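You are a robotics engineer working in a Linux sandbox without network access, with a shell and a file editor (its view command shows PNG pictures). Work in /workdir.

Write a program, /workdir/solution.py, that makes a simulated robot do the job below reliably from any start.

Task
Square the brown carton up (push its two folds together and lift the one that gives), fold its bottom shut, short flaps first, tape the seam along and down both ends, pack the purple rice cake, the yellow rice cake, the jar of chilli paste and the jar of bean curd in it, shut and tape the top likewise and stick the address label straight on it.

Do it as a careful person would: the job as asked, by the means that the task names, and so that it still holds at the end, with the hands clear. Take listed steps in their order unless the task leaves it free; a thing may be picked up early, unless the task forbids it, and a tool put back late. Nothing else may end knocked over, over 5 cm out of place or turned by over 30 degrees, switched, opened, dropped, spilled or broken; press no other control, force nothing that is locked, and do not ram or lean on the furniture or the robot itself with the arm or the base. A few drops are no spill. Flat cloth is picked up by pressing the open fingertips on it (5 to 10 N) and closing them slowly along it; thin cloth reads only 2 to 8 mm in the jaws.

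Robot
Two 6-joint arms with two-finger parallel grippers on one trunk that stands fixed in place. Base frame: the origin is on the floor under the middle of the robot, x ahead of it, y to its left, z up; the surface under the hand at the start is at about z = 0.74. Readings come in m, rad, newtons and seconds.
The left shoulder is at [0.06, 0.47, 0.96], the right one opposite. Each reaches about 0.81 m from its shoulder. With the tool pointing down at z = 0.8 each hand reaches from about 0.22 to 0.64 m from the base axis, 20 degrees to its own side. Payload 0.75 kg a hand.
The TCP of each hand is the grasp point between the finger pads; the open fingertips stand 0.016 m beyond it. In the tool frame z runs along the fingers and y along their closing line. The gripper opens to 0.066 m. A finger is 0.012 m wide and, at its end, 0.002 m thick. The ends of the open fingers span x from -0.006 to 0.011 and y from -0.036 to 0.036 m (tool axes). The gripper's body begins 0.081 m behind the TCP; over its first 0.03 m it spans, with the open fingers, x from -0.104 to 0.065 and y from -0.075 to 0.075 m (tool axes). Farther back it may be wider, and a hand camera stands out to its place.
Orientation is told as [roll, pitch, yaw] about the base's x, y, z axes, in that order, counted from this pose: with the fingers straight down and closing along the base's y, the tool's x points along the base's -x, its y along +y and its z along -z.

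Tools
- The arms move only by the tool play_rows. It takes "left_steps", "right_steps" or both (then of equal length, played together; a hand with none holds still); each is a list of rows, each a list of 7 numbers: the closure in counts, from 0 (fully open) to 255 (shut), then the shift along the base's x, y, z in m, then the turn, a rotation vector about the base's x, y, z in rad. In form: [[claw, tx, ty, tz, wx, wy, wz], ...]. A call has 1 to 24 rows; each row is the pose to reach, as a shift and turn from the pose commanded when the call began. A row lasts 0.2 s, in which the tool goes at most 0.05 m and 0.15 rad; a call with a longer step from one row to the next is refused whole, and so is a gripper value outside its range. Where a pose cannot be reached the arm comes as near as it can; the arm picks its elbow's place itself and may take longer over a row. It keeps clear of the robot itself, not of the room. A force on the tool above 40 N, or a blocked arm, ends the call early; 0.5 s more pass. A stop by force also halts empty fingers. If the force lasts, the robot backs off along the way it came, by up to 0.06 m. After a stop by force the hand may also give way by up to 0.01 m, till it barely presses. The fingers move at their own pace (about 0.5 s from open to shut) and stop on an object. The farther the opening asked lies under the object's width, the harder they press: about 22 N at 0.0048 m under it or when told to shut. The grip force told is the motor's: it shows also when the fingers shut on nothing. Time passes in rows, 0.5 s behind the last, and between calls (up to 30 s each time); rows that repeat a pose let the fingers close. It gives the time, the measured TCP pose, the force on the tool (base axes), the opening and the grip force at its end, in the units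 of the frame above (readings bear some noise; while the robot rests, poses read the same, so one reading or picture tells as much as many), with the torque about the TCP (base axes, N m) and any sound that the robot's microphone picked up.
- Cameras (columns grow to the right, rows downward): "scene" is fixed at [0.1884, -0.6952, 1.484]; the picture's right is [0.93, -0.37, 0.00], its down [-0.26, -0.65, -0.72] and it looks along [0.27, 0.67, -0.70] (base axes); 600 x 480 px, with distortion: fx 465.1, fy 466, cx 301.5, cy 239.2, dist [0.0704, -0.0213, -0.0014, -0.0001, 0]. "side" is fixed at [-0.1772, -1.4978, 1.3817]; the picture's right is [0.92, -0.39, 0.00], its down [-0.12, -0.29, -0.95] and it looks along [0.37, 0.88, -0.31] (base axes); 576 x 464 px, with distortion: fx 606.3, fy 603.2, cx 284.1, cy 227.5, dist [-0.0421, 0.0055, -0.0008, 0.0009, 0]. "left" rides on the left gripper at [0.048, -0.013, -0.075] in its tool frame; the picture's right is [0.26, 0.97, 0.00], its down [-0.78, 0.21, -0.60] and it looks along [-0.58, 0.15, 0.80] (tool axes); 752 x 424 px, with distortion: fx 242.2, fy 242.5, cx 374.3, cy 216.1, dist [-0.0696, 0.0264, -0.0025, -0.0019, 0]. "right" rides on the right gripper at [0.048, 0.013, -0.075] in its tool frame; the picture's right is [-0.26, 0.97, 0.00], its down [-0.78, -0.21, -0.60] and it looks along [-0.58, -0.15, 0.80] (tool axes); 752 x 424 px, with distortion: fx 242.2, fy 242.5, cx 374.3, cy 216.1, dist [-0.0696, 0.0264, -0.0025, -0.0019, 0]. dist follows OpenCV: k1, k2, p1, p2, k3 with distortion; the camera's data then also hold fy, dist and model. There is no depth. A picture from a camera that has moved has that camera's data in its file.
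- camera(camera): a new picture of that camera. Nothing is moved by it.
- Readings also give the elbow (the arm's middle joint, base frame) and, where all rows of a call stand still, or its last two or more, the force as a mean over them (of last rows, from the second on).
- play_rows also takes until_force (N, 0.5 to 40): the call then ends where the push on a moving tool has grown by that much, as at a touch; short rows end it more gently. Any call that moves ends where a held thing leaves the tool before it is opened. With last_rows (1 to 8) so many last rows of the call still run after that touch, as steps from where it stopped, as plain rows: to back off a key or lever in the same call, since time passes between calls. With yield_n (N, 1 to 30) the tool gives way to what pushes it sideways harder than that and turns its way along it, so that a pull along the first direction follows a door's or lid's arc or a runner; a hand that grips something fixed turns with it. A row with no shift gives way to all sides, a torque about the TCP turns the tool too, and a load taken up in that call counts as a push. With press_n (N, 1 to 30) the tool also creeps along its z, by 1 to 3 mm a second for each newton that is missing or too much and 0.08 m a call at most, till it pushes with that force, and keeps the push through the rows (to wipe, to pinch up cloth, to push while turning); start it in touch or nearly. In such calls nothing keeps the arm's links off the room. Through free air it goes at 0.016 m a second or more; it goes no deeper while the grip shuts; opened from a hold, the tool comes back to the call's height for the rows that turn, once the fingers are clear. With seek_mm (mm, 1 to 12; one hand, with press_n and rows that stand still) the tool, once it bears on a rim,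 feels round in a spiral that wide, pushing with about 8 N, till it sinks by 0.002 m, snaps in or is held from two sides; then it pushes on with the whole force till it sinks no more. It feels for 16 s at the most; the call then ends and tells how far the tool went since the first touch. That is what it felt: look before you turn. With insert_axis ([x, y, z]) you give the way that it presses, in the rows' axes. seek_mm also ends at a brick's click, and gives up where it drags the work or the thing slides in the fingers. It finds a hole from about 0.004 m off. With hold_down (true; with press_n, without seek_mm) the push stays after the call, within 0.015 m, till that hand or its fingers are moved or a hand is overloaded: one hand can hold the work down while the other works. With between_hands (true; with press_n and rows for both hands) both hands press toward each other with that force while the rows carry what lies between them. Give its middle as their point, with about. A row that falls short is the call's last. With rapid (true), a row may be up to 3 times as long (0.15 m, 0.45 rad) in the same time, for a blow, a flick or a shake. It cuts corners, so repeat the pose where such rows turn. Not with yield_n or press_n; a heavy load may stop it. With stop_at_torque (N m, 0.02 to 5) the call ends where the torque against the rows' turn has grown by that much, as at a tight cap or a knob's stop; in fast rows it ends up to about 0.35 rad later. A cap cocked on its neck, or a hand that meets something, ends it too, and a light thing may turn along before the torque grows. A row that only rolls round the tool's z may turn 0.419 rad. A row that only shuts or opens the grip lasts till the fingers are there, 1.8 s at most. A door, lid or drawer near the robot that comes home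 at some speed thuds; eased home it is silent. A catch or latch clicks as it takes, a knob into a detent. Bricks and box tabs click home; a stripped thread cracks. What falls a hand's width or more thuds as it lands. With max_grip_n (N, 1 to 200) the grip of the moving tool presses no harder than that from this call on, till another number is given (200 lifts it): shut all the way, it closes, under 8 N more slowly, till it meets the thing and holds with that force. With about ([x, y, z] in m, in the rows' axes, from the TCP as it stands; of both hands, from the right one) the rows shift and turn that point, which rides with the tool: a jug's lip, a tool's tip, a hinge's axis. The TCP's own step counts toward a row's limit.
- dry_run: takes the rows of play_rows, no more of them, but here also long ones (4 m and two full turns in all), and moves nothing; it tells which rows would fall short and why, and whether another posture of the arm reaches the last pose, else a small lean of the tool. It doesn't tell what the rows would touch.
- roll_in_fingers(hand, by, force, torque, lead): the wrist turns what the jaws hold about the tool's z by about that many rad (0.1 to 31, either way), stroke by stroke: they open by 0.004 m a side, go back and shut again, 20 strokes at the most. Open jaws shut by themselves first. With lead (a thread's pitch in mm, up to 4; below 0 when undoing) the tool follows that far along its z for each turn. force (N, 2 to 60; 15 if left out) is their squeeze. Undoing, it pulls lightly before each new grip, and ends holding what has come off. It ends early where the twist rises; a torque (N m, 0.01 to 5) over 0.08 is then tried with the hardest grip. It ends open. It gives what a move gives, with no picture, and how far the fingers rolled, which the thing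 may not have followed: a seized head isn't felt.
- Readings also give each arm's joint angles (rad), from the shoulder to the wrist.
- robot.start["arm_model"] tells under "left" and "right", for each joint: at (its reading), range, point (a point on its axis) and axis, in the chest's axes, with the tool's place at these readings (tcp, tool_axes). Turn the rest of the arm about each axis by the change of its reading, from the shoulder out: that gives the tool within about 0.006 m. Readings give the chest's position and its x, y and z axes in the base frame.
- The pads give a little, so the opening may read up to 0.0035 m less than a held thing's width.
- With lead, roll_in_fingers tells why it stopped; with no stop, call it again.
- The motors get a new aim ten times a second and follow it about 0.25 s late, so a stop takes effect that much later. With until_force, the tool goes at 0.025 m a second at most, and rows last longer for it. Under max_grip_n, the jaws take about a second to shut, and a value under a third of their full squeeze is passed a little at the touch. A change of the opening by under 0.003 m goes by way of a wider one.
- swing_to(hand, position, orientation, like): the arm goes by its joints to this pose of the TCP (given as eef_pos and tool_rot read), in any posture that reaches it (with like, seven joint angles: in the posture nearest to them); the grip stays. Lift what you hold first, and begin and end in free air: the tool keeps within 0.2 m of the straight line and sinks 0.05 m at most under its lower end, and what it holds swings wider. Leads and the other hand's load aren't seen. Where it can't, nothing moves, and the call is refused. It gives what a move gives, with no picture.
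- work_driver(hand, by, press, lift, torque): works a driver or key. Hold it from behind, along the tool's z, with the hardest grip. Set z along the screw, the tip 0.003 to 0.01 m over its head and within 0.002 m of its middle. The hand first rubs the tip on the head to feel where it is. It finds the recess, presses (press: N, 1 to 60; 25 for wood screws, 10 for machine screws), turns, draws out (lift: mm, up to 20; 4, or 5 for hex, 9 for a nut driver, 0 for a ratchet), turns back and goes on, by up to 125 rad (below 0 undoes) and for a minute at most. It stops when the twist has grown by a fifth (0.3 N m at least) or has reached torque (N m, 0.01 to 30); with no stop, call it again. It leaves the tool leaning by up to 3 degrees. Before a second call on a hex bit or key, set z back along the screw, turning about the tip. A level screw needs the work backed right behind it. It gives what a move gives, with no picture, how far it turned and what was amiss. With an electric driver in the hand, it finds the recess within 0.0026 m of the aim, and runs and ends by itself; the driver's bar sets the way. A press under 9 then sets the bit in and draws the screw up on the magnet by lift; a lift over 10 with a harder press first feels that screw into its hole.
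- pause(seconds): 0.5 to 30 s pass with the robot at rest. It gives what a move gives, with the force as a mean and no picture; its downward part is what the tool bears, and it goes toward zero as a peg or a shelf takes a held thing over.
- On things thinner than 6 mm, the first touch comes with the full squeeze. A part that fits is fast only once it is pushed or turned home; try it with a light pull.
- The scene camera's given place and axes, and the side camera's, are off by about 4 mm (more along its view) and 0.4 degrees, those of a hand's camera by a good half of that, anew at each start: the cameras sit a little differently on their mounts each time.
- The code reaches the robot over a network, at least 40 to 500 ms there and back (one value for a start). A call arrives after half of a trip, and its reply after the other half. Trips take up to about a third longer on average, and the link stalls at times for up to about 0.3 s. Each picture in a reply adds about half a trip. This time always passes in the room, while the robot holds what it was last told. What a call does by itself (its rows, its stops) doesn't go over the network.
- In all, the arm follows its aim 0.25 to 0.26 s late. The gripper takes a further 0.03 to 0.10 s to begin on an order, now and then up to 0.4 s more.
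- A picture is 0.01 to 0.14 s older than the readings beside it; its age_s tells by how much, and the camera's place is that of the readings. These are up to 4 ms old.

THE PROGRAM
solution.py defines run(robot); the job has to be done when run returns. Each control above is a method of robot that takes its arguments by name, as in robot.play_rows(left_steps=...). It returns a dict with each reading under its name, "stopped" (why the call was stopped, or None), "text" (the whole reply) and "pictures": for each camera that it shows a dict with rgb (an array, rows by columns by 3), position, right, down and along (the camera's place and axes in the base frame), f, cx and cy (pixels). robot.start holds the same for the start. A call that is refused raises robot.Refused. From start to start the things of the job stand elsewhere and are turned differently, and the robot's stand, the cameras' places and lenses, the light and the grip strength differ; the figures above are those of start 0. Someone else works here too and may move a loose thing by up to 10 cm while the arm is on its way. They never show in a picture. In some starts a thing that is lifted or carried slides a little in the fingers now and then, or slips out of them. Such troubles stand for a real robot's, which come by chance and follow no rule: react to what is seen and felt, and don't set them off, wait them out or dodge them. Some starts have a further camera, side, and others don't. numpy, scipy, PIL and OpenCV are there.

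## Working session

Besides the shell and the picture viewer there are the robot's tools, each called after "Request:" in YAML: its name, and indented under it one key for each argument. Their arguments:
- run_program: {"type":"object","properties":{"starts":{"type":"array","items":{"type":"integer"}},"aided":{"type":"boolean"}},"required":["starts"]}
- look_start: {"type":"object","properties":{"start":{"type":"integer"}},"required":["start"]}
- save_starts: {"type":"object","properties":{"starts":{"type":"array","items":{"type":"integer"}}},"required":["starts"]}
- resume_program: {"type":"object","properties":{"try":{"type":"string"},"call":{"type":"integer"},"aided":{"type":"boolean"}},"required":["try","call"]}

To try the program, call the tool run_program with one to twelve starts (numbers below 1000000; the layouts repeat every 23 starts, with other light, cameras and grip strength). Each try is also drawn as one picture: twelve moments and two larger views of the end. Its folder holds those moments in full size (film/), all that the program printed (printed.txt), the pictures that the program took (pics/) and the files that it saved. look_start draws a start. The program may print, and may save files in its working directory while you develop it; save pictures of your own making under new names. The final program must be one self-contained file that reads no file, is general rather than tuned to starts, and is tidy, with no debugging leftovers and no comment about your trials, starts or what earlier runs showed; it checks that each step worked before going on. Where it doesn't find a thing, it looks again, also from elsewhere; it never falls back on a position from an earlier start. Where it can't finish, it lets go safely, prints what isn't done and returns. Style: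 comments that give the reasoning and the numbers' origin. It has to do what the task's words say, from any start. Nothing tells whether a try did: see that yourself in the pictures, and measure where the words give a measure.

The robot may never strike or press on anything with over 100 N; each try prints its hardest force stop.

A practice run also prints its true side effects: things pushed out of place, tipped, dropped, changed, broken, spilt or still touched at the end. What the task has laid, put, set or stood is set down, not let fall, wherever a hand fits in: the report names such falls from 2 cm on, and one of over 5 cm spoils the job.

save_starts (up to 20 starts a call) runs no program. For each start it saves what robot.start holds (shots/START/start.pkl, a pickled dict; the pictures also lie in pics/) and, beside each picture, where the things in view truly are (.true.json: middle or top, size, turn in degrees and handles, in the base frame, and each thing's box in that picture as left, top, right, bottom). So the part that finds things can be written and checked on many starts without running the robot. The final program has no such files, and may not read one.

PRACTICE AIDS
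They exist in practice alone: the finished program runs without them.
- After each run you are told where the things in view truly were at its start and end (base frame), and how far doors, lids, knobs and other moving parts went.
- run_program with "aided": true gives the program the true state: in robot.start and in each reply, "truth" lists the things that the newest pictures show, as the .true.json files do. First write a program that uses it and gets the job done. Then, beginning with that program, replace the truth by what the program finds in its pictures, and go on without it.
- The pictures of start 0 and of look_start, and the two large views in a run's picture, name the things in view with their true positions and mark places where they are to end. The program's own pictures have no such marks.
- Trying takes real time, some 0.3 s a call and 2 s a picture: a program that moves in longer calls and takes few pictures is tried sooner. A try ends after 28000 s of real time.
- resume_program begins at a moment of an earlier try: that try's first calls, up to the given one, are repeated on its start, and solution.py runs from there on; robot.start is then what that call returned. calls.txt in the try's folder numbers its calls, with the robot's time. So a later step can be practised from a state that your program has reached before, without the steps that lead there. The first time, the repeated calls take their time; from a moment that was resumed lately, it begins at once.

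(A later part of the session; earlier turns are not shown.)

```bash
        v = np.clip(0.43 - (start.centre[0] + goal.centre[0]) / 2, -0.09, 0.09)

        def fingers(place, height=0.0, force=0.0):
            return {arm: Way(place.at(-0.14 * arm.side, v, 0.011 + height), frame(lean(unit(place.v - place.u * -arm.side), 15), -place.v),
                             FINGERTIP, -Z * force, 0.03) for arm in w.arms}

        # Sideways first or last, whichever keeps farther from the gun.
        corner = max((start.toward(goal, 0.5), Place(start.centre[0], *goal.values[1:]), Place(*start.values[:1], goal.centre[1], start.yaw)),
                     key=lambda place: min(separation(flat_shape(place.toward(end, t)), gun) for end in (start, goal) for t in (0, 0.5, 0.9)))
        w.travel(fingers(start, 0.06))
        w.go(fingers(start, 0.01))
        w.move(fingers(start, 0, 7), step=0.005)
        w.move([fingers(place, 0, 7) for place in (corner, goal)], step=0.012, swing=0.03)
        w.go({arm: Way(arm.point(FINGERTIP) + Z * 0.05, arm.goal.R, FINGERTIP) for arm in w.arms})
        w.note(w.flat, goal)
        see_flat(w)
    raise Failed("the flat carton would not slide to its place")


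def part_the_layers(w, rise):
    """Squeeze the two folds and lift the right one, which gives. Returns where the fingertips met the folds.

    The layers part only if a fingertip's corner bears on the crease itself, `rise` above the table."""
    left, right = w.arms
    for _ in range(3):
        flat = w.flat.place
        u = flat.u
        axes = {left: frame(lean(u, 6), -u), right: frame(lean(-u, 15), u)}

        def beside(height):
            return {arm: Way(flat.at(-arm.side * (FLAT[0] / 2 + 0.012), 0, height), axes[arm], TOE, gap=0.03) for arm in w.arms}

        w.travel(beside(0.1))
        if w.find(w.flat, w.look(*w.arms), 0.2) and w.flat.place.near(flat, 0.015, 4):
            break
        slide_flat(w)
    flat = w.flat.place
    w.go(beside(0.01), within=0.003)
    if w.touch({left: -Z, right: -Z}, 0.03):
        raise Failed("the fingertips did not find the table")
    level = right.goal.at * vec(1, 1, 0) + Z * (right.point(TOE)[2] + rise)
    w.go({right: Way(level, axes[right], TOE)}, within=0.001)
    w.move({left: left.goal.moved(push=-Z * 3)})
    for _ in range(15):
        w.move({left: left.goal.moved(u * 0.003), right: right.goal.moved(-u * 0.003)})
        if right.behind() @ -u > 0.003 and (left.behind() - right.behind()) @ u > 0.012:
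            break
    near, far = left.point(TOE), right.point(TOE)
    span = np.linalg.norm(far - near)

    def squeeze(force, lift):
        return {left: Way(near, axes[left], TOE, u * force - Z * 4),
                right: Way(far + Z * lift - u * lift ** 2 / 0.45, axes[right], TOE, -u * force)}

    for force, lift in ((7, 0), (9, 0.02), (14, 0.035), (19, 0.045), (14, 0.06)):
        w.move(squeeze(force, lift), step=0.01)
    # With the fold 0.06 m up, a carton that has opened is 0.008 m shorter than one that only tilts.
    if not 0.005 < span - np.linalg.norm(right.point(TOE) - left.point(TOE)) < 0.02:
        w.move([squeeze(7, 0.02), squeeze(0, 0)], step=0.01)
        raise Failed("the carton's layers did not part")
    return near, far


def on_the_fold(crease, u, angle, hold, drive=1.5):
    """The right fingertips on the upper fold, holding toward the crease below and driving round it."""
    c, s = cos_sin(angle)
    radial, along = u * c + Z * s, Z * c - u * s
    return Way(crease + radial * WIDTH, frame(lean(-u, 15), u), TOE, along * drive - radial * hold, 0.03)


def overbend(w, crease, u):
    """Push the walls on to where their creases stop, at 135 degrees: from there they spring back to square."""
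    right = w.right
    w.move({right: [on_the_fold(crease, u, *stage) for stage in ((100, 7), (110, 5), (120, 4), (128, 3), (132, 2.5))]}, step=0.01)
    w.touch({right: -Z}, 0.03)
    crease = right.point(TOE) - (Z - u) * WIDTH * np.sqrt(0.5)
    w.move({right: [on_the_fold(crease, u, angle, 2, 0.5) for angle in (125, 115, 105, 95, 89)]}, step=0.01)
    w.go({right: right.goal.moved(Z * 0.03 + u * 0.01, push=Z * 0)})
    return Place(*(crease - u * LENGTH / 2)[:2], heading(u))


def raise_the_walls(w, far):
    """Swing the right fold up about the crease below it, while the left fingers keep the carton from leaving.

    They lean back as the left wall rises, and push the carton along so that the hand has room for that."""
    left, right = w.arms
    u = w.flat.place.u
    heel, crease = left.point(HEEL) + Z * 0.001, far - u * WIDTH - Z * 0.006
    slide = max((w.plan.squared.at(-LENGTH / 2) - heel) @ u, 0.01)
    for angle, part in ((28, 0), (34, 0.3), (40, 0.6), (48, 0.9), (56, 1), (66, 1), (76, 1), (88, 1)):
        tilt = np.interp(angle, [38, 80], [6, 50])
        stop = Way(heel + u * (slide * part + 0.012 * (1 - cos_sin(tilt)[0])), frame(lean(u, tilt), -u), HEEL, u * 4)
        if not w.move({left: stop, right: on_the_fold(crease + u * slide * part, u, angle, 4)}, step=0.01):
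            raise Failed("the carton jammed as it was raised")
    crease = crease + u * (slide - left.behind() @ u)
    w.move({right: on_the_fold(crease, u, 92, 7)})
    clear = left.goal.moved(push=Z * 0)
    w.go({left: [clear.moved(Z * 0.015 - u * 0.01), clear.moved(Z * 0.08 - u * 0.05),
                 Way(clear.at + Z * 0.17 - u * 0.19, frame(lean(u, 40), -u), HEEL)]})
    return overbend(w, crease, u)


def see_tube(w, place, angle=90):
    w.room.put("carton", tube_shape(place, angle))
    fit = w.fit_carton(w.stand_back(place.at(z=0.1)), lambda x, y, yaw, angle: tube_shape(Place(x, y, yaw), angle),
                       (*place.values, angle), (0.02, 0.02, 5, 10))
    return Place(*fit.values[:3]), fit.values[3]


def square_up(w):
    for rise in (0.0055, 0.007, 0.004, 0.0085):
        slide_flat(w)
        try:
            _, far = part_the_layers(w, rise)
            break
        except Failed:
            w.withdraw()
            see_flat(w)
    else:
        raise Failed("the flat carton would not open")
    place = raise_the_walls(w, far)
    w.note(w.flat, None)
    for _ in range(3):
        place, angle = see_tube(w, place)
        if angle > 80:
            w.carton = Carton(place, None)
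            return
        crease = place.at(LENGTH / 2, 0, 0.002)
        touching = on_the_fold(crease, place.u, angle, 0, 0)
        w.travel({w.right: touching.moved(place.u * 0.02 + Z * 0.02, gap=0.03)})
        w.move({w.right: [on_the_fold(crease, place.u, between, 5) for between in np.linspace(angle, 92, 5)]}, step=0.01)
        place = overbend(w, crease, place.u)
    raise Failed("the carton does not stay square")


def stand_on_its_top(w):
    """Lift the carton by both short bottom flaps; it swings down and is set on its top flaps."""
    start, end = w.carton.place, w.plan.standing

    def pinch(place, v, height, pitch, gap=None, back=0.0):
        R = frame(lean(place.v, pitch), -place.v)
        return {arm: Way(place.at(-arm.side * LENGTH / 2, v, height) - R[:, 2] * back, R, gap=gap) for arm in w.arms}

    # The fingers come in high, where the hands' cameras pass over the arms' plate.
    w.travel(pinch(start, -0.14, 0.2, 48, 0.04, 0.04))
    w.go([pinch(start, -0.122, 0.122, 48, back=0.045), pinch(start, -0.122, 0.122, 48), pinch(start, -0.122, 0.095, 48)], within=0.002)
    # A light grip lets the flaps turn between the pads.
    w.move(pinch(start, -0.122, 0.095, 48, 0.0), hold=5, max_grip_n=3)
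    w.move([pinch(start.toward(end, t), -0.122 * (1 - t), height, pitch)
            for t, height, pitch in ((0.1, 0.15, 48), (0.3, 0.22, 48), (0.7, 0.28, 40), (1, 0.29, 25), (1, 0.285, 11))], step=0.02)
    w.move(pinch(end, 0, 0.264, 11), step=0.01)
    w.move(pinch(end, 0, 0.264, 11, 0.03), hold=2, max_grip_n=200)
    w.go(pinch(end, 0, 0.264, 20, back=0.05))
    w.expect(place=end, rim=UPSIDE_DOWN)
    w.see_carton()
E
cat > src/fold.py <<'E'
from square import *

# ---------------------------------------------------------------- folding flaps
# A crease springs back: held for some seconds at an angle, a flap comes to rest at 0.8 of it less 24 degrees.
# The long flaps pass only over short ones that lie level, so those are bent far into the carton.


def on_flap(carton, inward, angle, radius, R, point, force=0.0, gap=None, aside=0.0):
    """A tool point on the outside of the short flap that folds along `inward`."""
    c, s = cos_sin(angle)
    outside = Z * s - inward * c
    hinge = carton.at(0, aside, -0.005) - inward * LENGTH / 2
    return Way(hinge + (inward * s + Z * c) * radius + outside * 0.003, R, point, -outside * force, gap)


def on_short_flap(carton, inward, angle, force=0.0, flipped=False):
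    """Fingertips that follow a short flap down into the carton, bearing first with one corner, then the other."""
    side = 1 if flipped else -1
    corners = (0.008, -0.006) if flipped else (-0.006, 0.008)
    return on_flap(carton, inward, angle, 0.06, frame(lean(inward, np.interp(angle, [60, 150], [32, 3])), inward * side),
                   vec(np.interp(angle, [60, 120], corners), 0, 0.016), force, 0.01)


# The fingertips' way with a long flap: (inward from the wall, above the rim, push inward, push down).
LONG_FLAP_WAY = ((0, 0.066, 2, 0), (0.018, 0.064, 4, 1), (0.033, 0.058, 4, 1.5), (0.047, 0.048, 3, 2.5),
                 (0.058, 0.033, 2, 3.5), (0.064, 0.017, 1, 4), (0.066, 0, 0, 6))


def on_long_flap(carton, arm, inside, height, across=0.0, down=0.0):
    """Open fingers, well apart along the flap so that the carton does not turn."""
    inward = -carton.place.v * arm.side
    return Way(carton.at(z=height + 0.002) + inward * (inside - WIDTH / 2 - 0.002),
               frame(lean(inward, np.interp(inside, [0.02, 0.06], [44, 35])), Z), vec(0.008, 0, 0.016),
               inward * across - Z * down, 0.06)


def fold_long_flaps(w, *arms):
    """These hands fold the long flaps on their sides and keep them down."""
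    carton = w.carton
    outside = {arm: min(0.062 * cos_sin(carton.long[arm is w.left])[1], 0) - 0.022 for arm in arms}
    w.travel({arm: on_long_flap(carton, arm, outside[arm] - 0.01, 0.085) for arm in arms})
    w.go({arm: on_long_flap(carton, arm, outside[arm], 0.062) for arm in arms}, within=0.003)
    for stages in (LONG_FLAP_WAY[:2], LONG_FLAP_WAY[2:3], LONG_FLAP_WAY[3:4], LONG_FLAP_WAY[4:]):
        went = w.move({arm: [on_long_flap(carton, arm, *stage) for stage in stages] for arm in arms}, step=0.011)
        if not went or max(np.linalg.norm(arm.behind()) for arm in arms) > 0.024:
            raise Failed("a long flap jams on a short one")


def leave_long_flaps(w):
    w.robot.pause(seconds=7)
    w.go({arm: [on_long_flap(w.carton, arm, *stage[:2]) for stage in LONG_FLAP_WAY[-2:1:-1]]
          + [on_long_flap(w.carton, arm, -0.03, 0.08)] for arm in w.arms})
    w.expect(short=(90, 90), long=(50, 50))


def drag_by_flap(w, goal):
    """Bring the open carton to its place by the long flap on its right."""
    carton, right = w.carton, w.right
    for _ in range(3):
        start = carton.place
        if start.near(goal, 0.014, 5):
            return

        def pinch(place, up=0.0, gap=None):
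            along = -lean(-place.v, carton.long[0])
            return Way(place.at(0.03, -WIDTH / 2, carton.rim) + along * (FLAP - 0.022 + up), frame(-along, place.u), gap=gap)

        w.travel({right: pinch(start, 0.06, 0.04)})
        w.go({right: pinch(start)}, within=0.002)
        w.grip(right, 0.0)
        w.move({right: [pinch(start.toward(goal, t)) for t in np.linspace(0, 1, 9)]}, step=0.02)
        w.grip(right, 0.04)
        w.go({right: pinch(goal, 0.06)})
        w.expect(place=goal)
        w.see_carton()
    if not carton.place.near(goal, 0.025, 8):
        raise Failed("the carton could not be brought to its place")


def fold_bottom(w):
    carton = w.carton

    def short_flaps(angle, force=0.0):
        return {arm: on_short_flap(carton, carton.place.u * arm.side, angle, force, flipped=True) for arm in w.arms}

    drag_by_flap(w, w.plan.standing)
    w.travel({arm: way.moved(Z * 0.06 - carton.place.u * arm.side * 0.02, gap=0.01) for arm, way in short_flaps(-25).items()})
    w.go(short_flaps(-20), within=0.003)
    w.move([short_flaps(angle, 3) for angle in (*range(-10, 151, 10), 157)], step=0.02)
    w.robot.pause(seconds=7)
    w.move([short_flaps(angle) for angle in range(150, 59, -10)], step=0.02)
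    w.go({arm: arm.goal.moved(Z * 0.08) for arm in w.arms})
    w.expect(short=(90, 90))
    w.see_carton()
    drag_by_flap(w, w.plan.taping)
    fold_long_flaps(w, *w.arms)
    leave_long_flaps(w)


def fold_top(w):
    """The goods leave room to overbend only the near short flap; the right hand holds the far one down.

    It stands astride the right long flap, so its outer finger also keeps the carton from sliding."""
    carton, (left, right) = w.carton, w.arms
    w.see_carton()
    u = carton.place.u
    astride = turn(u, 20) @ frame(lean(-u, 40), -Z)

    def short_flaps(angle, force=0.0):
        finger = vec(np.interp(angle, [30, 70], [-0.006, 0.008]), -FULL_OPENING / 2, 0.016)
        return {left: on_short_flap(carton, u, angle, force),
                right: on_flap(carton, -u, angle, np.interp(angle, [40, 90], [0.062, 0.055]), astride, finger, force,
                               FULL_OPENING, np.interp(angle, [40, 90], [-0.06, -0.029]))}

    w.travel({arm: way.moved(Z * 0.04, gap=way.gap) for arm, way in short_flaps(-20).items()})
    w.go(short_flaps(-20), within=0.003)
    w.move([short_flaps(angle, 2 if angle < 50 else 3) for angle in range(-5, 96, 10)], step=0.02)
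    w.move({left: [on_short_flap(carton, u, angle, 3) for angle in range(105, 146, 10)]}, step=0.02)
    w.robot.pause(seconds=9)
    w.move({left: [on_short_flap(carton, u, angle) for angle in range(135, 59, -15)]}, step=0.02)
    w.expect(short=(90, 90))
    fold_long_flaps(w, left)
    leaving = right.goal.moved(push=Z * 0)
    w.go({right: [leaving.moved(carton.place.axes @ offset) for offset in (vec(0.02, -0.02, 0.02), vec(0.07, -0.04, 0.06))]})
    w.expect(long=(carton.long[0], 90))
    fold_long_flaps(w, right)
    leave_long_flaps(w)


def turn_over(w):
    """Clamp the carton between the open left fingers, which roll it over, and the right fingertips as a pivot."""
    carton, (left, right) = w.carton, w.arms
    start, end = carton.place, w.plan.packing
    # The clamp sits at the carton's centre of weight, this far from its bottom.
    depth = 0.085

    def clamp(t, force=9.0, out=0.0, up=0.0):
        c, s = cos_sin(180 * t)
        place = start.toward(end, t)
        # Half-way, with the left hand level, the carton is swung to where that wrist is not stretched.
        v = place.moved(yaw=(-10 - place.yaw) * s).v
        at = place.at(z=np.interp(t, [0, 1], [UPSIDE_DOWN - depth, depth]) + up)
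        half = WIDTH / 2 + 0.002 + out
        return {left: Way(at + v * (half + 0.007 * abs(cos_sin(42 * c)[1])), turn(v, -20 - 180 * t) @ frame(lean(-v, 90 - 42 * c), Z),
                          (0.002, 0, 0.016), -v * force, FULL_OPENING),
                right: Way(at - v * half, frame(lean(turn(Z, 20) @ v, 60), Z), (0.008, 0, 0.016), v * force, 0.0)}

    w.travel(clamp(0, 0, 0.04, 0.1))
    w.go(clamp(0, 0, 0.015), within=0.002)
    w.move(clamp(0), step=0.005)
    w.move([clamp(t, up=0.03 + 0.065 * abs(cos_sin(180 * t)[1]) ** 0.5) for t in (0, 0.05, *np.arange(1, 11) / 10)], step=0.015)
    w.move(clamp(1, up=-0.002), step=0.008)
    w.go([clamp(1, 0, 0.02), clamp(1, 0, 0.04, 0.04)])
    w.expect(place=end, rim=UPRIGHT, short=(0, 0), long=(0, 0))
    w.see_carton()
    drag_by_flap(w, end)
E
cat > src/pack.py <<'E'
from fold import *

# ---------------------------------------------------------------- packing


def spread_long_flaps(w):
    """Bend the long flaps outward, so that the hand's rail passes between them."""
    carton = w.carton

    def inside(angle, force=0.0, up=0.0):
        c, s = cos_sin(angle)
        return {arm: Way(carton.at(-0.035, arm.side * (WIDTH / 2 - 0.002), up - BOARD) + (Z * c + out * s) * 0.068,
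                         frame(lean(-out, 8), -out), (-0.004, 0, 0.016), (out * c - Z * s) * force, 0.0)
                for arm in w.arms for out in [carton.place.v * arm.side]}

    start = -10 - max(*carton.long, 0)
    w.travel(inside(start, 0, 0.06))
    w.go(inside(start), within=0.003)
    w.move([inside(angle, 2) for angle in (0, 20, 40, 60)], step=0.01, hold=10)
    w.go([inside(30, 0, 0.02), inside(30, 0, 0.05)])
    w.expect(long=(-25, -25))
    w.see_carton()


def put_in(w, thing, side):
    """Cakes lie side by side at the near end, jars stand at the far end; `side` is -1 or 1."""
    left, place = w.left, w.carton.place
    u, pitch = place.u, packing_pitch(thing)
    # The hand turns or rolls a little, which keeps its rail in the middle of the opening.
    if is_jar(thing):
        R, at, slant = turn(Z, side * 20) @ frame(lean(u, pitch), -u), place.at(0.068, side * 0.031, 0.049), 0.025
    else:
        R, at, slant = turn(u, side * 13) @ frame(lean(u, pitch), -u), place.at(-0.03, side * 0.029, 0.033), 0
    over = Way(place.at(-0.02, 0, 0.245), frame(lean(u, 26), -u))
    entry, low = Way(at - u * slant + Z * 0.12, R), Way(at - u * slant * 0.4 + Z * 0.04, R)
    w.travel({left: over}, pace=0.7)
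    w.go({left: entry}, within=0.003)
    w.move({left: [low, Way(at, R)]}, step=0.01)
    if left.behind()[2] < -0.02:
        w.go({left: [entry, over]}, step=0.02)
        raise Failed("the %s does not go down into the carton" % thing.name)
    left.empty()
    w.grip(left, 0.062)
    w.note(thing, None)
    w.move({left: [low, entry, over]}, step=0.02)


def pack(w):
    if max(w.carton.long) > -15:
        spread_long_flaps(w)
    w.rest(w.right)
    for thing, side in zip(w.goods, (-1, 1, -1, 1)):
        if thing.place:
            pitch = packing_pitch(thing)
            if best_grasp(w, w.room, thing, thing.place, (pitch,))[1] < 0.004:
                move_aside(w, thing)
            pick(w, thing, (pitch,))
            put_in(w, thing, side)
E
cat > src/tape.py <<'E'
from pack import *

# ---------------------------------------------------------------- taping

# The fingers take the gun's handle here, leaning toward the roller; once lifted it droops between the
# pads until the handle's end rests against the hand.
GRIP_ON_GUN, PICK_LEAN, HELD_LEAN = vec(-0.047, HANDLE[1], 0), 34, 52


def on_gun(w, place, up=0.0):
    """The grasp on the lying gun. The last joint cannot quite make half a turn, so the hand may stand askew."""
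    for askew in (0, 3, -3, 6, -6, 9, -9, 12, -12, 15, -15):
        axes = turn(Z, askew) @ place.axes @ frame(lean(X, PICK_LEAN), X)
        ways = [Way(place.at(*GRIP_ON_GUN[:2], GUN_HEIGHT + height), axes, gap=None) for height in (0, 0.1)]
        postures = [q for way in ways for q in w.right.ik(way.p, way.R, 0.05) if q[4] > 0]
        if len(postures) == 2 and np.abs(postures[0] - postures[1]).max() < 1:
            return ways[0].moved(Z * up)
    raise Failed("the gun lies out of reach")


def take_gun(w):
    gun, right = w.gun, w.right
    for _ in range(4):
        planned = gun.place
        w.travel({right: gaze(right, planned.at(-0.02, 0, 0.04), planned.v, 3, 0.2)})
        if not w.find(gun, w.look(right), 0.15, right):
            w.find_again(gun, right)
        if not gun.place.near(planned, 0.04, 20):
            continue
        planned = gun.place
        w.travel({right: on_gun(w, planned, 0.06).moved(gap=0.06)})
        w.go({right: on_gun(w, planned, 0.04)}, within=0.002)
        if w.move({right: on_gun(w, planned)}, step=0.015):
            w.grip(right, 0.0, max_grip_n=200)
            if 0.017 < right.width < 0.027:
                in_hand = frame(lean(X, HELD_LEAN), X)
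                points = np.vstack([part[::5] for part in GUN[1:]])
                right.carry(4.5, (vec(0.035, -0.01, 0) - GRIP_ON_GUN) @ in_hand, (points - GRIP_ON_GUN) @ in_hand)
                w.room.drop(gun.name)
                w.go({right: on_gun(w, planned, 0.09)}, step=0.015)
                return
            w.grip(right, 0.06)
        w.go({right: on_gun(w, planned, 0.08)})
    raise Failed("the gun could not be gripped")


def put_gun_back(w):
    """Its drooping nose meets the table first, which turns it level again."""
    right, place = w.right, w.gun.place
    w.travel({right: on_gun(w, place, 0.09)}, pace=0.7)
    w.move({right: on_gun(w, place)}, step=0.01)
    right.empty()
    w.grip(right, 0.06)
    w.note(w.gun, place)
    w.go({right: on_gun(w, place, 0.06)})


class Stroke:
    """The gun's way along the seam toward the robot, told as that of its roller.

    x counts from the carton's middle along the stroke, z from its top; `lean` is how far the handle
    leads. Where the roller truly sits in the hand is corrected on the way."""

    def __init__(self, carton):
        self.carton, self.along = carton, -carton.place.u
        self.in_hand = frame(lean(X, HELD_LEAN), X)
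        self.roller = (ROLLER - GRIP_ON_GUN) @ self.in_hand

    def way(self, x, z, lean, push=0.0, down=0.0):
        c, s = cos_sin(lean)
        nose, blade = -self.along * s - Z * c, Z * s - self.along * c
        axes = np.column_stack([nose, blade, np.cross(nose, blade)])
        return Way(self.carton.at(-x, 0, z), axes @ self.in_hand, self.roller, self.along * push - Z * down)

    def correct(self, arm, offset):
        """The roller truly lies by this much from where the readings put it."""
        self.roller = self.roller + offset @ arm.R


def roller_from_seam(w, stroke):
    """Where the left camera sees the roller, beyond the seam's far end, against where it should be."""
    return np.zeros(3)


def draw_tape(w):
    """One strip up the far wall, along the seam and down the near wall, while the left hand holds the carton."""
    carton, (left, right) = w.carton, w.arms
    stroke = Stroke(carton)
    way, along, v = stroke.way, stroke.along, carton.place.v
    wall, top = LENGTH / 2 + BOARD / 2 + ROLLER_RADIUS, ROLLER_RADIUS + 0.002

    def on_both_flaps(height, down=0.0, brace=0.0):
        return Way(carton.at(-0.08, 0, height + 0.003), frame(lean(-along, 42), -Z), TOE, -Z * down - along * brace, FULL_OPENING)

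    def beside_seam(height, down=0.0, brace=0.0):
        return Way(carton.at(0.02, 0.055, height + 0.003), frame(lean(unit(-v - along * 0.6), 36), Z), (0.008, 0, 0.016),
                   -Z * down + along * brace, FULL_OPENING)

    w.travel({left: on_both_flaps(0.08)})
    w.go({left: on_both_flaps(0.06)}, within=0.003)
    w.move({left: [on_both_flaps(0.03, 5), on_both_flaps(0.002, 10)]}, step=0.01)
    w.expect(long=(90, 90))
    w.travel({right: way(-wall - 0.03, 0.035, -10)}, pace=0.7)
    for _ in range(3):
        w.go({right: way(-wall - 0.03, 0.035, -10)}, within=0.003)
        offset = roller_from_seam(w, stroke)
        stroke.correct(right, offset)
        if np.linalg.norm(offset) < 0.008:
            break
    w.go({right: [way(-wall - 0.025, 0, -12), way(-wall - 0.018, -0.052, -15)]}, within=0.003)
    if w.touch({right: along}, 0.045, lag=0.005):
        raise Failed("the roller did not find the far wall")
    stroke.correct(right, along * ((carton.at(wall) - right.point(stroke.roller)) @ along))
    # The tape sticks where the roller bears with some 4 N; the joints' friction takes a part of each push.
    w.move({right: way(-wall, -0.052, -15, 9), left: on_both_flaps(0.002, 10, 4)}, step=0.005, hold=1)
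    w.move({right: way(-wall, -0.004, -10, 8)}, step=0.008)
    w.move({right: [way(-wall, top, 0, 3), way(-0.121, 0.02, 10, 2, 2), way(-0.113, top, 15, 2, 11), way(-0.07, top, 22, 2, 11)],
            left: [on_both_flaps(0.002, 10)] * 4}, step=0.008)
    w.go({left: [on_both_flaps(0.03), on_both_flaps(0.05).moved(v * 0.15)]})
    w.move({right: way(0.06, top, 45, 1, 11)}, step=0.01)
    w.travel({left: beside_seam(0.05).moved(v * 0.05)})
    w.go({left: beside_seam(0.02)})
    w.move({left: beside_seam(0, 10)}, step=0.01)
    w.move({right: way(0.1, top, 52, 1, 10)}, step=0.01)
    w.move({right: [way(0.125, top, 52, 0, 5), way(wall + 0.006, 0.003, 52, 0, 1), way(wall + 0.012, -0.02, 52)]}, step=0.006)
    if w.touch({right: -along}, 0.04, lag=0.005):
        raise Failed("the roller did not find the near wall")
    wall = (right.goal.at - carton.at()) @ along
    w.move({right: [way(wall, z, 52, -10) for z in (-0.02, -0.008, -0.052)], left: [beside_seam(0, 10, 4)] * 3}, step=0.006)
    # Tipping the gun toward its blade cuts the tape.
    w.move({right: way(wall, -0.052, 31, -7)}, step=0.01)
    w.move({right: [way(wall + 0.015, -0.05, 30), way(wall + 0.025, 0.05, 30)], left: [beside_seam(0, 10)] * 2}, step=0.01)
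    w.go({right: way(0.1, 0.1, 25).moved(-v * 0.15), left: beside_seam(0.08)})


def tape_shut(w):
    w.see_carton()
    take_gun(w)
    draw_tape(w)
    put_gun_back(w)
    carton = w.carton
    u, v = carton.place.u, carton.place.v
    w.travel({w.left: gaze(w.left, carton.at(-LENGTH / 2), u - v * 0.6, 25, 0.17),
              w.right: gaze(w.right, carton.at(LENGTH / 2), v - u * 0.75, 30, 0.16)})
    w.see_carton(w.look(*w.arms))
E
cat > src/label.py <<'E'
from tape import *

# ---------------------------------------------------------------- the label


def pinching(at, along, gap=None):
    """The left fingers one above the other, pointing along the label and 30 degrees down."""
    return Way(at, frame(lean(along, 60), -np.cross(Z, along)), gap=gap)


def take_label(w):
    """Pinch the end that overhangs the feeder and peel the label up."""
    left, feeder = w.left, w.feeder
    for _ in range(4):
        planned = feeder.place
        w.travel({left: gaze(left, planned.at(z=FEEDER[2]), planned.u, 15, 0.13)})
        if not w.find(feeder, [w.view("left", left)], 0.05, left):
            w.find_again(feeder, left)
        elif feeder.place.near(planned, 0.035, 20):
            break
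    u = feeder.place.u
    pinch = pinching(feeder.place.at(0.004 - LABEL[0] / 2, 0, FEEDER[2] + 0.009), u, 0.03)
    w.travel({left: pinch.moved(Z * 0.02 - u * 0.045, gap=0.03)})
    w.go({left: pinch.moved(-u * 0.03)}, within=0.002)
    w.go({left: pinch}, within=0.002)
    w.grip(left, 0.0)
    w.move({left: [pinch.moved(Z * up - u * back) for up, back in ((0.02, 0.005), (0.05, 0.02), (0.16, 0.04))]}, step=0.009)


def stick_label(w):
    """Lay the hanging label beside the tape, far end first, and press it on."""
    carton, (left, right) = w.carton, w.arms
    take_label(w)
    u, v, aside = carton.place.u, carton.place.v, 0.041

    def holding(x, z, gap=None):
        return pinching(carton.at(x, aside, z + 0.001), u, gap)

    def pressing(x, z, force=0.0, y=0.0):
        return Way(carton.at(x, aside + y, z + 0.001), frame(lean(v, 15), -v), HEEL, -Z * force, 0.03)

    def press(x):
        w.go({right: [pressing(x, 0.03), pressing(x, 0.01)]})
        w.move({right: pressing(x, 0, 8)}, step=0.005, hold=2)

    w.travel({left: holding(-0.023, 0.11), right: pressing(0.04, 0.09, y=-0.04)}, pace=0.6)
    w.go({left: holding(-0.023, 0.09)}, within=0.002)
    w.look(left, right)
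    w.go({left: [holding(x, z) for x, z in ((-0.023, 0.072), (-0.032, 0.058), (-0.042, 0.04), (-0.048, 0.018))]}, step=0.006)
    press(0.035)
    w.grip(left, 0.015)
    w.move({left: holding(-0.085, 0.025)}, step=0.006)
    w.go({left: holding(-0.12, 0.09)})
    for x in (0, -0.03):
        w.go({right: right.goal.moved(Z * 0.02, push=Z * 0)})
        press(x)
    w.go({right: [pressing(-0.03, 0.03), pressing(-0.03, 0.09, y=-0.03)]})
    w.see_carton()
    w.rest(left, right)
E
cat >> src/motion.py <<'E'

    def withdraw(self):
        """Both hands stop pushing and come back along their fingers and up; empty ones open a little first."""
        def back(arm, distance, up):
            return Way(arm.p - arm.R[:, 2] * distance + Z * up, arm.R, gap=None if arm.load[0] else max(arm.gap, 0.03))

        for arm in self.arms:
            for paths in ([back(arm, 0, 0)] * 3, [back(arm, 0.03, 0.01), back(arm, 0.05, 0.06)]):
                try:
                    self.move({arm: paths}, step=0.015)
                except Failed:
                    break
E
cat > dev/stages.py <<'E'
from harness import *
from label import *
STAGES=[('survey',Worker.survey),('clear',clear_the_place),('square',square_up),('stand',stand_on_its_top),('bottom',fold_bottom),('tape1',tape_shut),
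        ('over',turn_over),('pack',pack),('top',fold_top),('tape2',tape_shut),('label',stick_label)]
E
cat > dev/dry.py <<'E'
#!/usr/bin/env python3
"""kinematic dry run of all stages on the layouts: reach and clearance from everything but the carton"""
import sys,os,pickle,traceback,collections; sys.path[:0]=['/workdir/dev','/workdir/src']
from stages import *
import harness, square, tape, vis, t_survey
from truth import things
def layout(s):
    f='/workdir/dev/layout_%d.pkl'%s
    if os.path.exists(f): return pickle.load(open(f,'rb'))
    V=vis.start_views(s); T=things(s); views=[V[k] for k in ('scene','left','right')]; P={}; others=[]
    for th in things_of_the_job():
        t=t_survey.true_place(T,th.name)
        if t is None:
            p=th.search(views,flat_shape(Place(*P['flat carton']))+others if th.name=='leaflet' else [])
            t=None if p is None else th.fit(views,p).values if th.colours else p.values
        P[th.name]=t
        if t is not None: others+=th.shape(Place(*t))
    green=blobs(grow(np.any([v.sample(v.shows(GREEN),GRID,False) for v in views],axis=0),-2),1000)
    P['table']=ConvexHull(GRID[np.any(green,axis=0)][:,:2]).equations
    pickle.dump(P,open(f,'wb')); return P
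class Fake:
    def __init__(s,n): s.start=pickle.load(open('/workdir/shots/%d/start.pkl'%n,'rb')); s.t=0
    def play_rows(s,**k): s.t+=0.8+0.2*len(k.get('left_steps') or k.get('right_steps')); return dict(stopped=None,text='')
    def pause(s,seconds): s.t+=seconds
class Dry(Worker):
    def read(w,r): pass
    def move(w,paths,**k):
        paths=listed(paths); fr=[f.name for f in traceback.extract_stack() if f.filename.startswith('/workdir/src') and 'motion' not in f.filename and f.name[0]!='<']
        for a,ways in paths.items():
            for way in ways:
                q=a.nearest(way.p,way.R,a.q_goal)
                if q is None: continue
                for name in w.room.faces:
                    if name in('carton','flat carton') or (fr[-1],name) in (('take_gun','tape gun'),('put_gun_back','tape gun')) or fr[-1] in('pick','set_aside') and name in w.busy: continue
                    r=copy.copy(w.room); r.faces={name:w.room.faces[name]}
                    p,R,places,_=a.fk(q); fin=FINGER_BALLS+vec(0,(way.gap if way.gap is not None else a.gap)/2,0,0); balls=np.vstack([HAND_BALLS,fin,fin*vec(1,-1,1,1),a.carried])
                    d=(r.distance(p+balls[:,:3]@R.T)-balls[:,3]).min(); key=(fr[-1],a.name[0],name.split()[-1] if 'rice' not in name else name[:6]); w.worst[key]=min(w.worst.get(key,1),d)
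        ok=Robot.move(w,paths,**k)
        for a in paths:
            a.p,a.R,a.q=a.goal.p,a.goal.R,a.q_goal; a.width=max(a.gap,0.05 if a is w.left else 0.022)
        return ok
    def touch(w,directions,reach,**k):
        w.move({a:a.goal.moved(d*0.008) for a,d in directions.items()}); return []
    def view(w,*a): return None
    def look(w,*a): return []
    def find(w,thing,*a): w.busy=[thing.name]; return True
    def fit_carton(w,views,shape,guess,spread,trusted=None):
        f=Fit(shape,guess,spread,[]); w.room.put('carton',f.parts); return f
route=Room.route
def logged(room,arm,way,*a,**k):
    r=route(room,arm,way,*a,**k)
    if room.miss>0.012: NOTES.append('route %s %s %d'%([f.name for f in traceback.extract_stack() if f.filename.startswith('/workdir/src') and 'motion' not in f.filename and f.name[0]!='<'][-1],arm.name[0],room.miss*1e3))
    return r
Room.route=logged
ptl=square.part_the_layers
def part(w,rise):
    try: ptl(w,rise)
    except Failed as e:
        if 'did not part' not in str(e): raise RuntimeError(e)
    f=w.flat.place; w.move({w.left:w.left.goal.moved(f.at(-0.205)-w.left.goal.at)}); return None,f.at(0.205,0,0.006)
square.part_the_layers=part
import goods
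def counted(w,thing,f=goods.move_aside): NOTES.append('>'+thing.name.replace('jar of ','')[:3]); f(w,thing)
goods.move_aside=counted; import pack as packmod; sys.modules['pack'].move_aside=counted
if __name__=='__main__':
  for s in [int(a) for a in sys.argv[1:]] or range(23):
    P=layout(s); w=Dry(Fake(s)); w.worst={}; w.busy=[]; w.table=P['table']; NOTES=[]
    for k,t in w.things.items():
        if P[k] is not None: w.note(t,Place(*P[k]))
    for name,f in STAGES[1:]:
        try: f(w)
        except Exception as e:
            NOTES.append('FAILED %s %r %s'%(name,e,['%s:%d'%(os.path.basename(f.filename)[:-3],f.lineno) for f in traceback.extract_tb(e.__traceback__)][1:4])); break
    print(s,'t=%.0f'%w.robot.t,'flat %.2f'%w.plan.flat.centre[1],'pack %.3f'%w.plan.packing.centre[1],*NOTES,'|',*['%s/%s/%s %d'%(*k,d*1e3) for k,d in w.worst.items() if d<0.002],flush=True)
E
python3 dev/dry.py 16 2 12
```

```text
16 t=133 flat -0.10 pack -0.025 FAILED bottom ValueError('The truth value of an array with more than one element is ambiguous. Use a.any() or a.all()') ['fold:96', 'fold:40'] | part_the_layers/r/gun -4 stand_on_its_top/l/slab -10 stand_on_its_top/r/slab -10
2 t=68 flat -0.17 pack -0.095 FAILED square Failed('the left hand cannot reach [ 0.34  -0.077  1.075]') ['square:144', 'square:125', 'eyes:229'] | part_the_layers/l/feeder -3 square_up/l/feeder -5 raise_the_walls/l/feeder -4
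12 t=8 flat -0.13 pack -0.025 >pur FAILED clear Failed('there is no room to set the purple rice cake down') ['goods:152', 'dry:63', 'goods:141'] |
```

```bash
cd /workdir; ls; wc -l src/*.py dev/*.py
```

```text
dev
old
pics
runs
shots
solution.py
src
start0
summ.py
   230 src/core.py
   262 src/eyes.py
   156 src/fold.py
   153 src/goods.py
    59 src/label.py
   138 src/motion.py
    58 src/pack.py
   204 src/room.py
   177 src/sight.py
   175 src/square.py
   145 src/tape.py
    21 dev/cam.py
    25 dev/chroma.py
    63 dev/dbg.py
    74 dev/dry.py
    59 dev/exp_tape_top.py
    25 dev/fitarm.py
    26 dev/flip3.py
    16 dev/flipik.py
    31 dev/handerr.py
    88 dev/harness.py
    53 dev/kin.py
    24 dev/layouts.py
   131 dev/lib.py
    18 dev/m.py
    11 dev/orthos.py
    19 dev/overlay.py
    18 dev/show.py
     4 dev/stages.py
    37 dev/steps.py
    24 dev/stroke.py
    12 dev/t_flat.py
    25 dev/t_survey.py
     0 dev/tail.py
    15 dev/truth.py
    30 dev/vis.py
  2606 total
```

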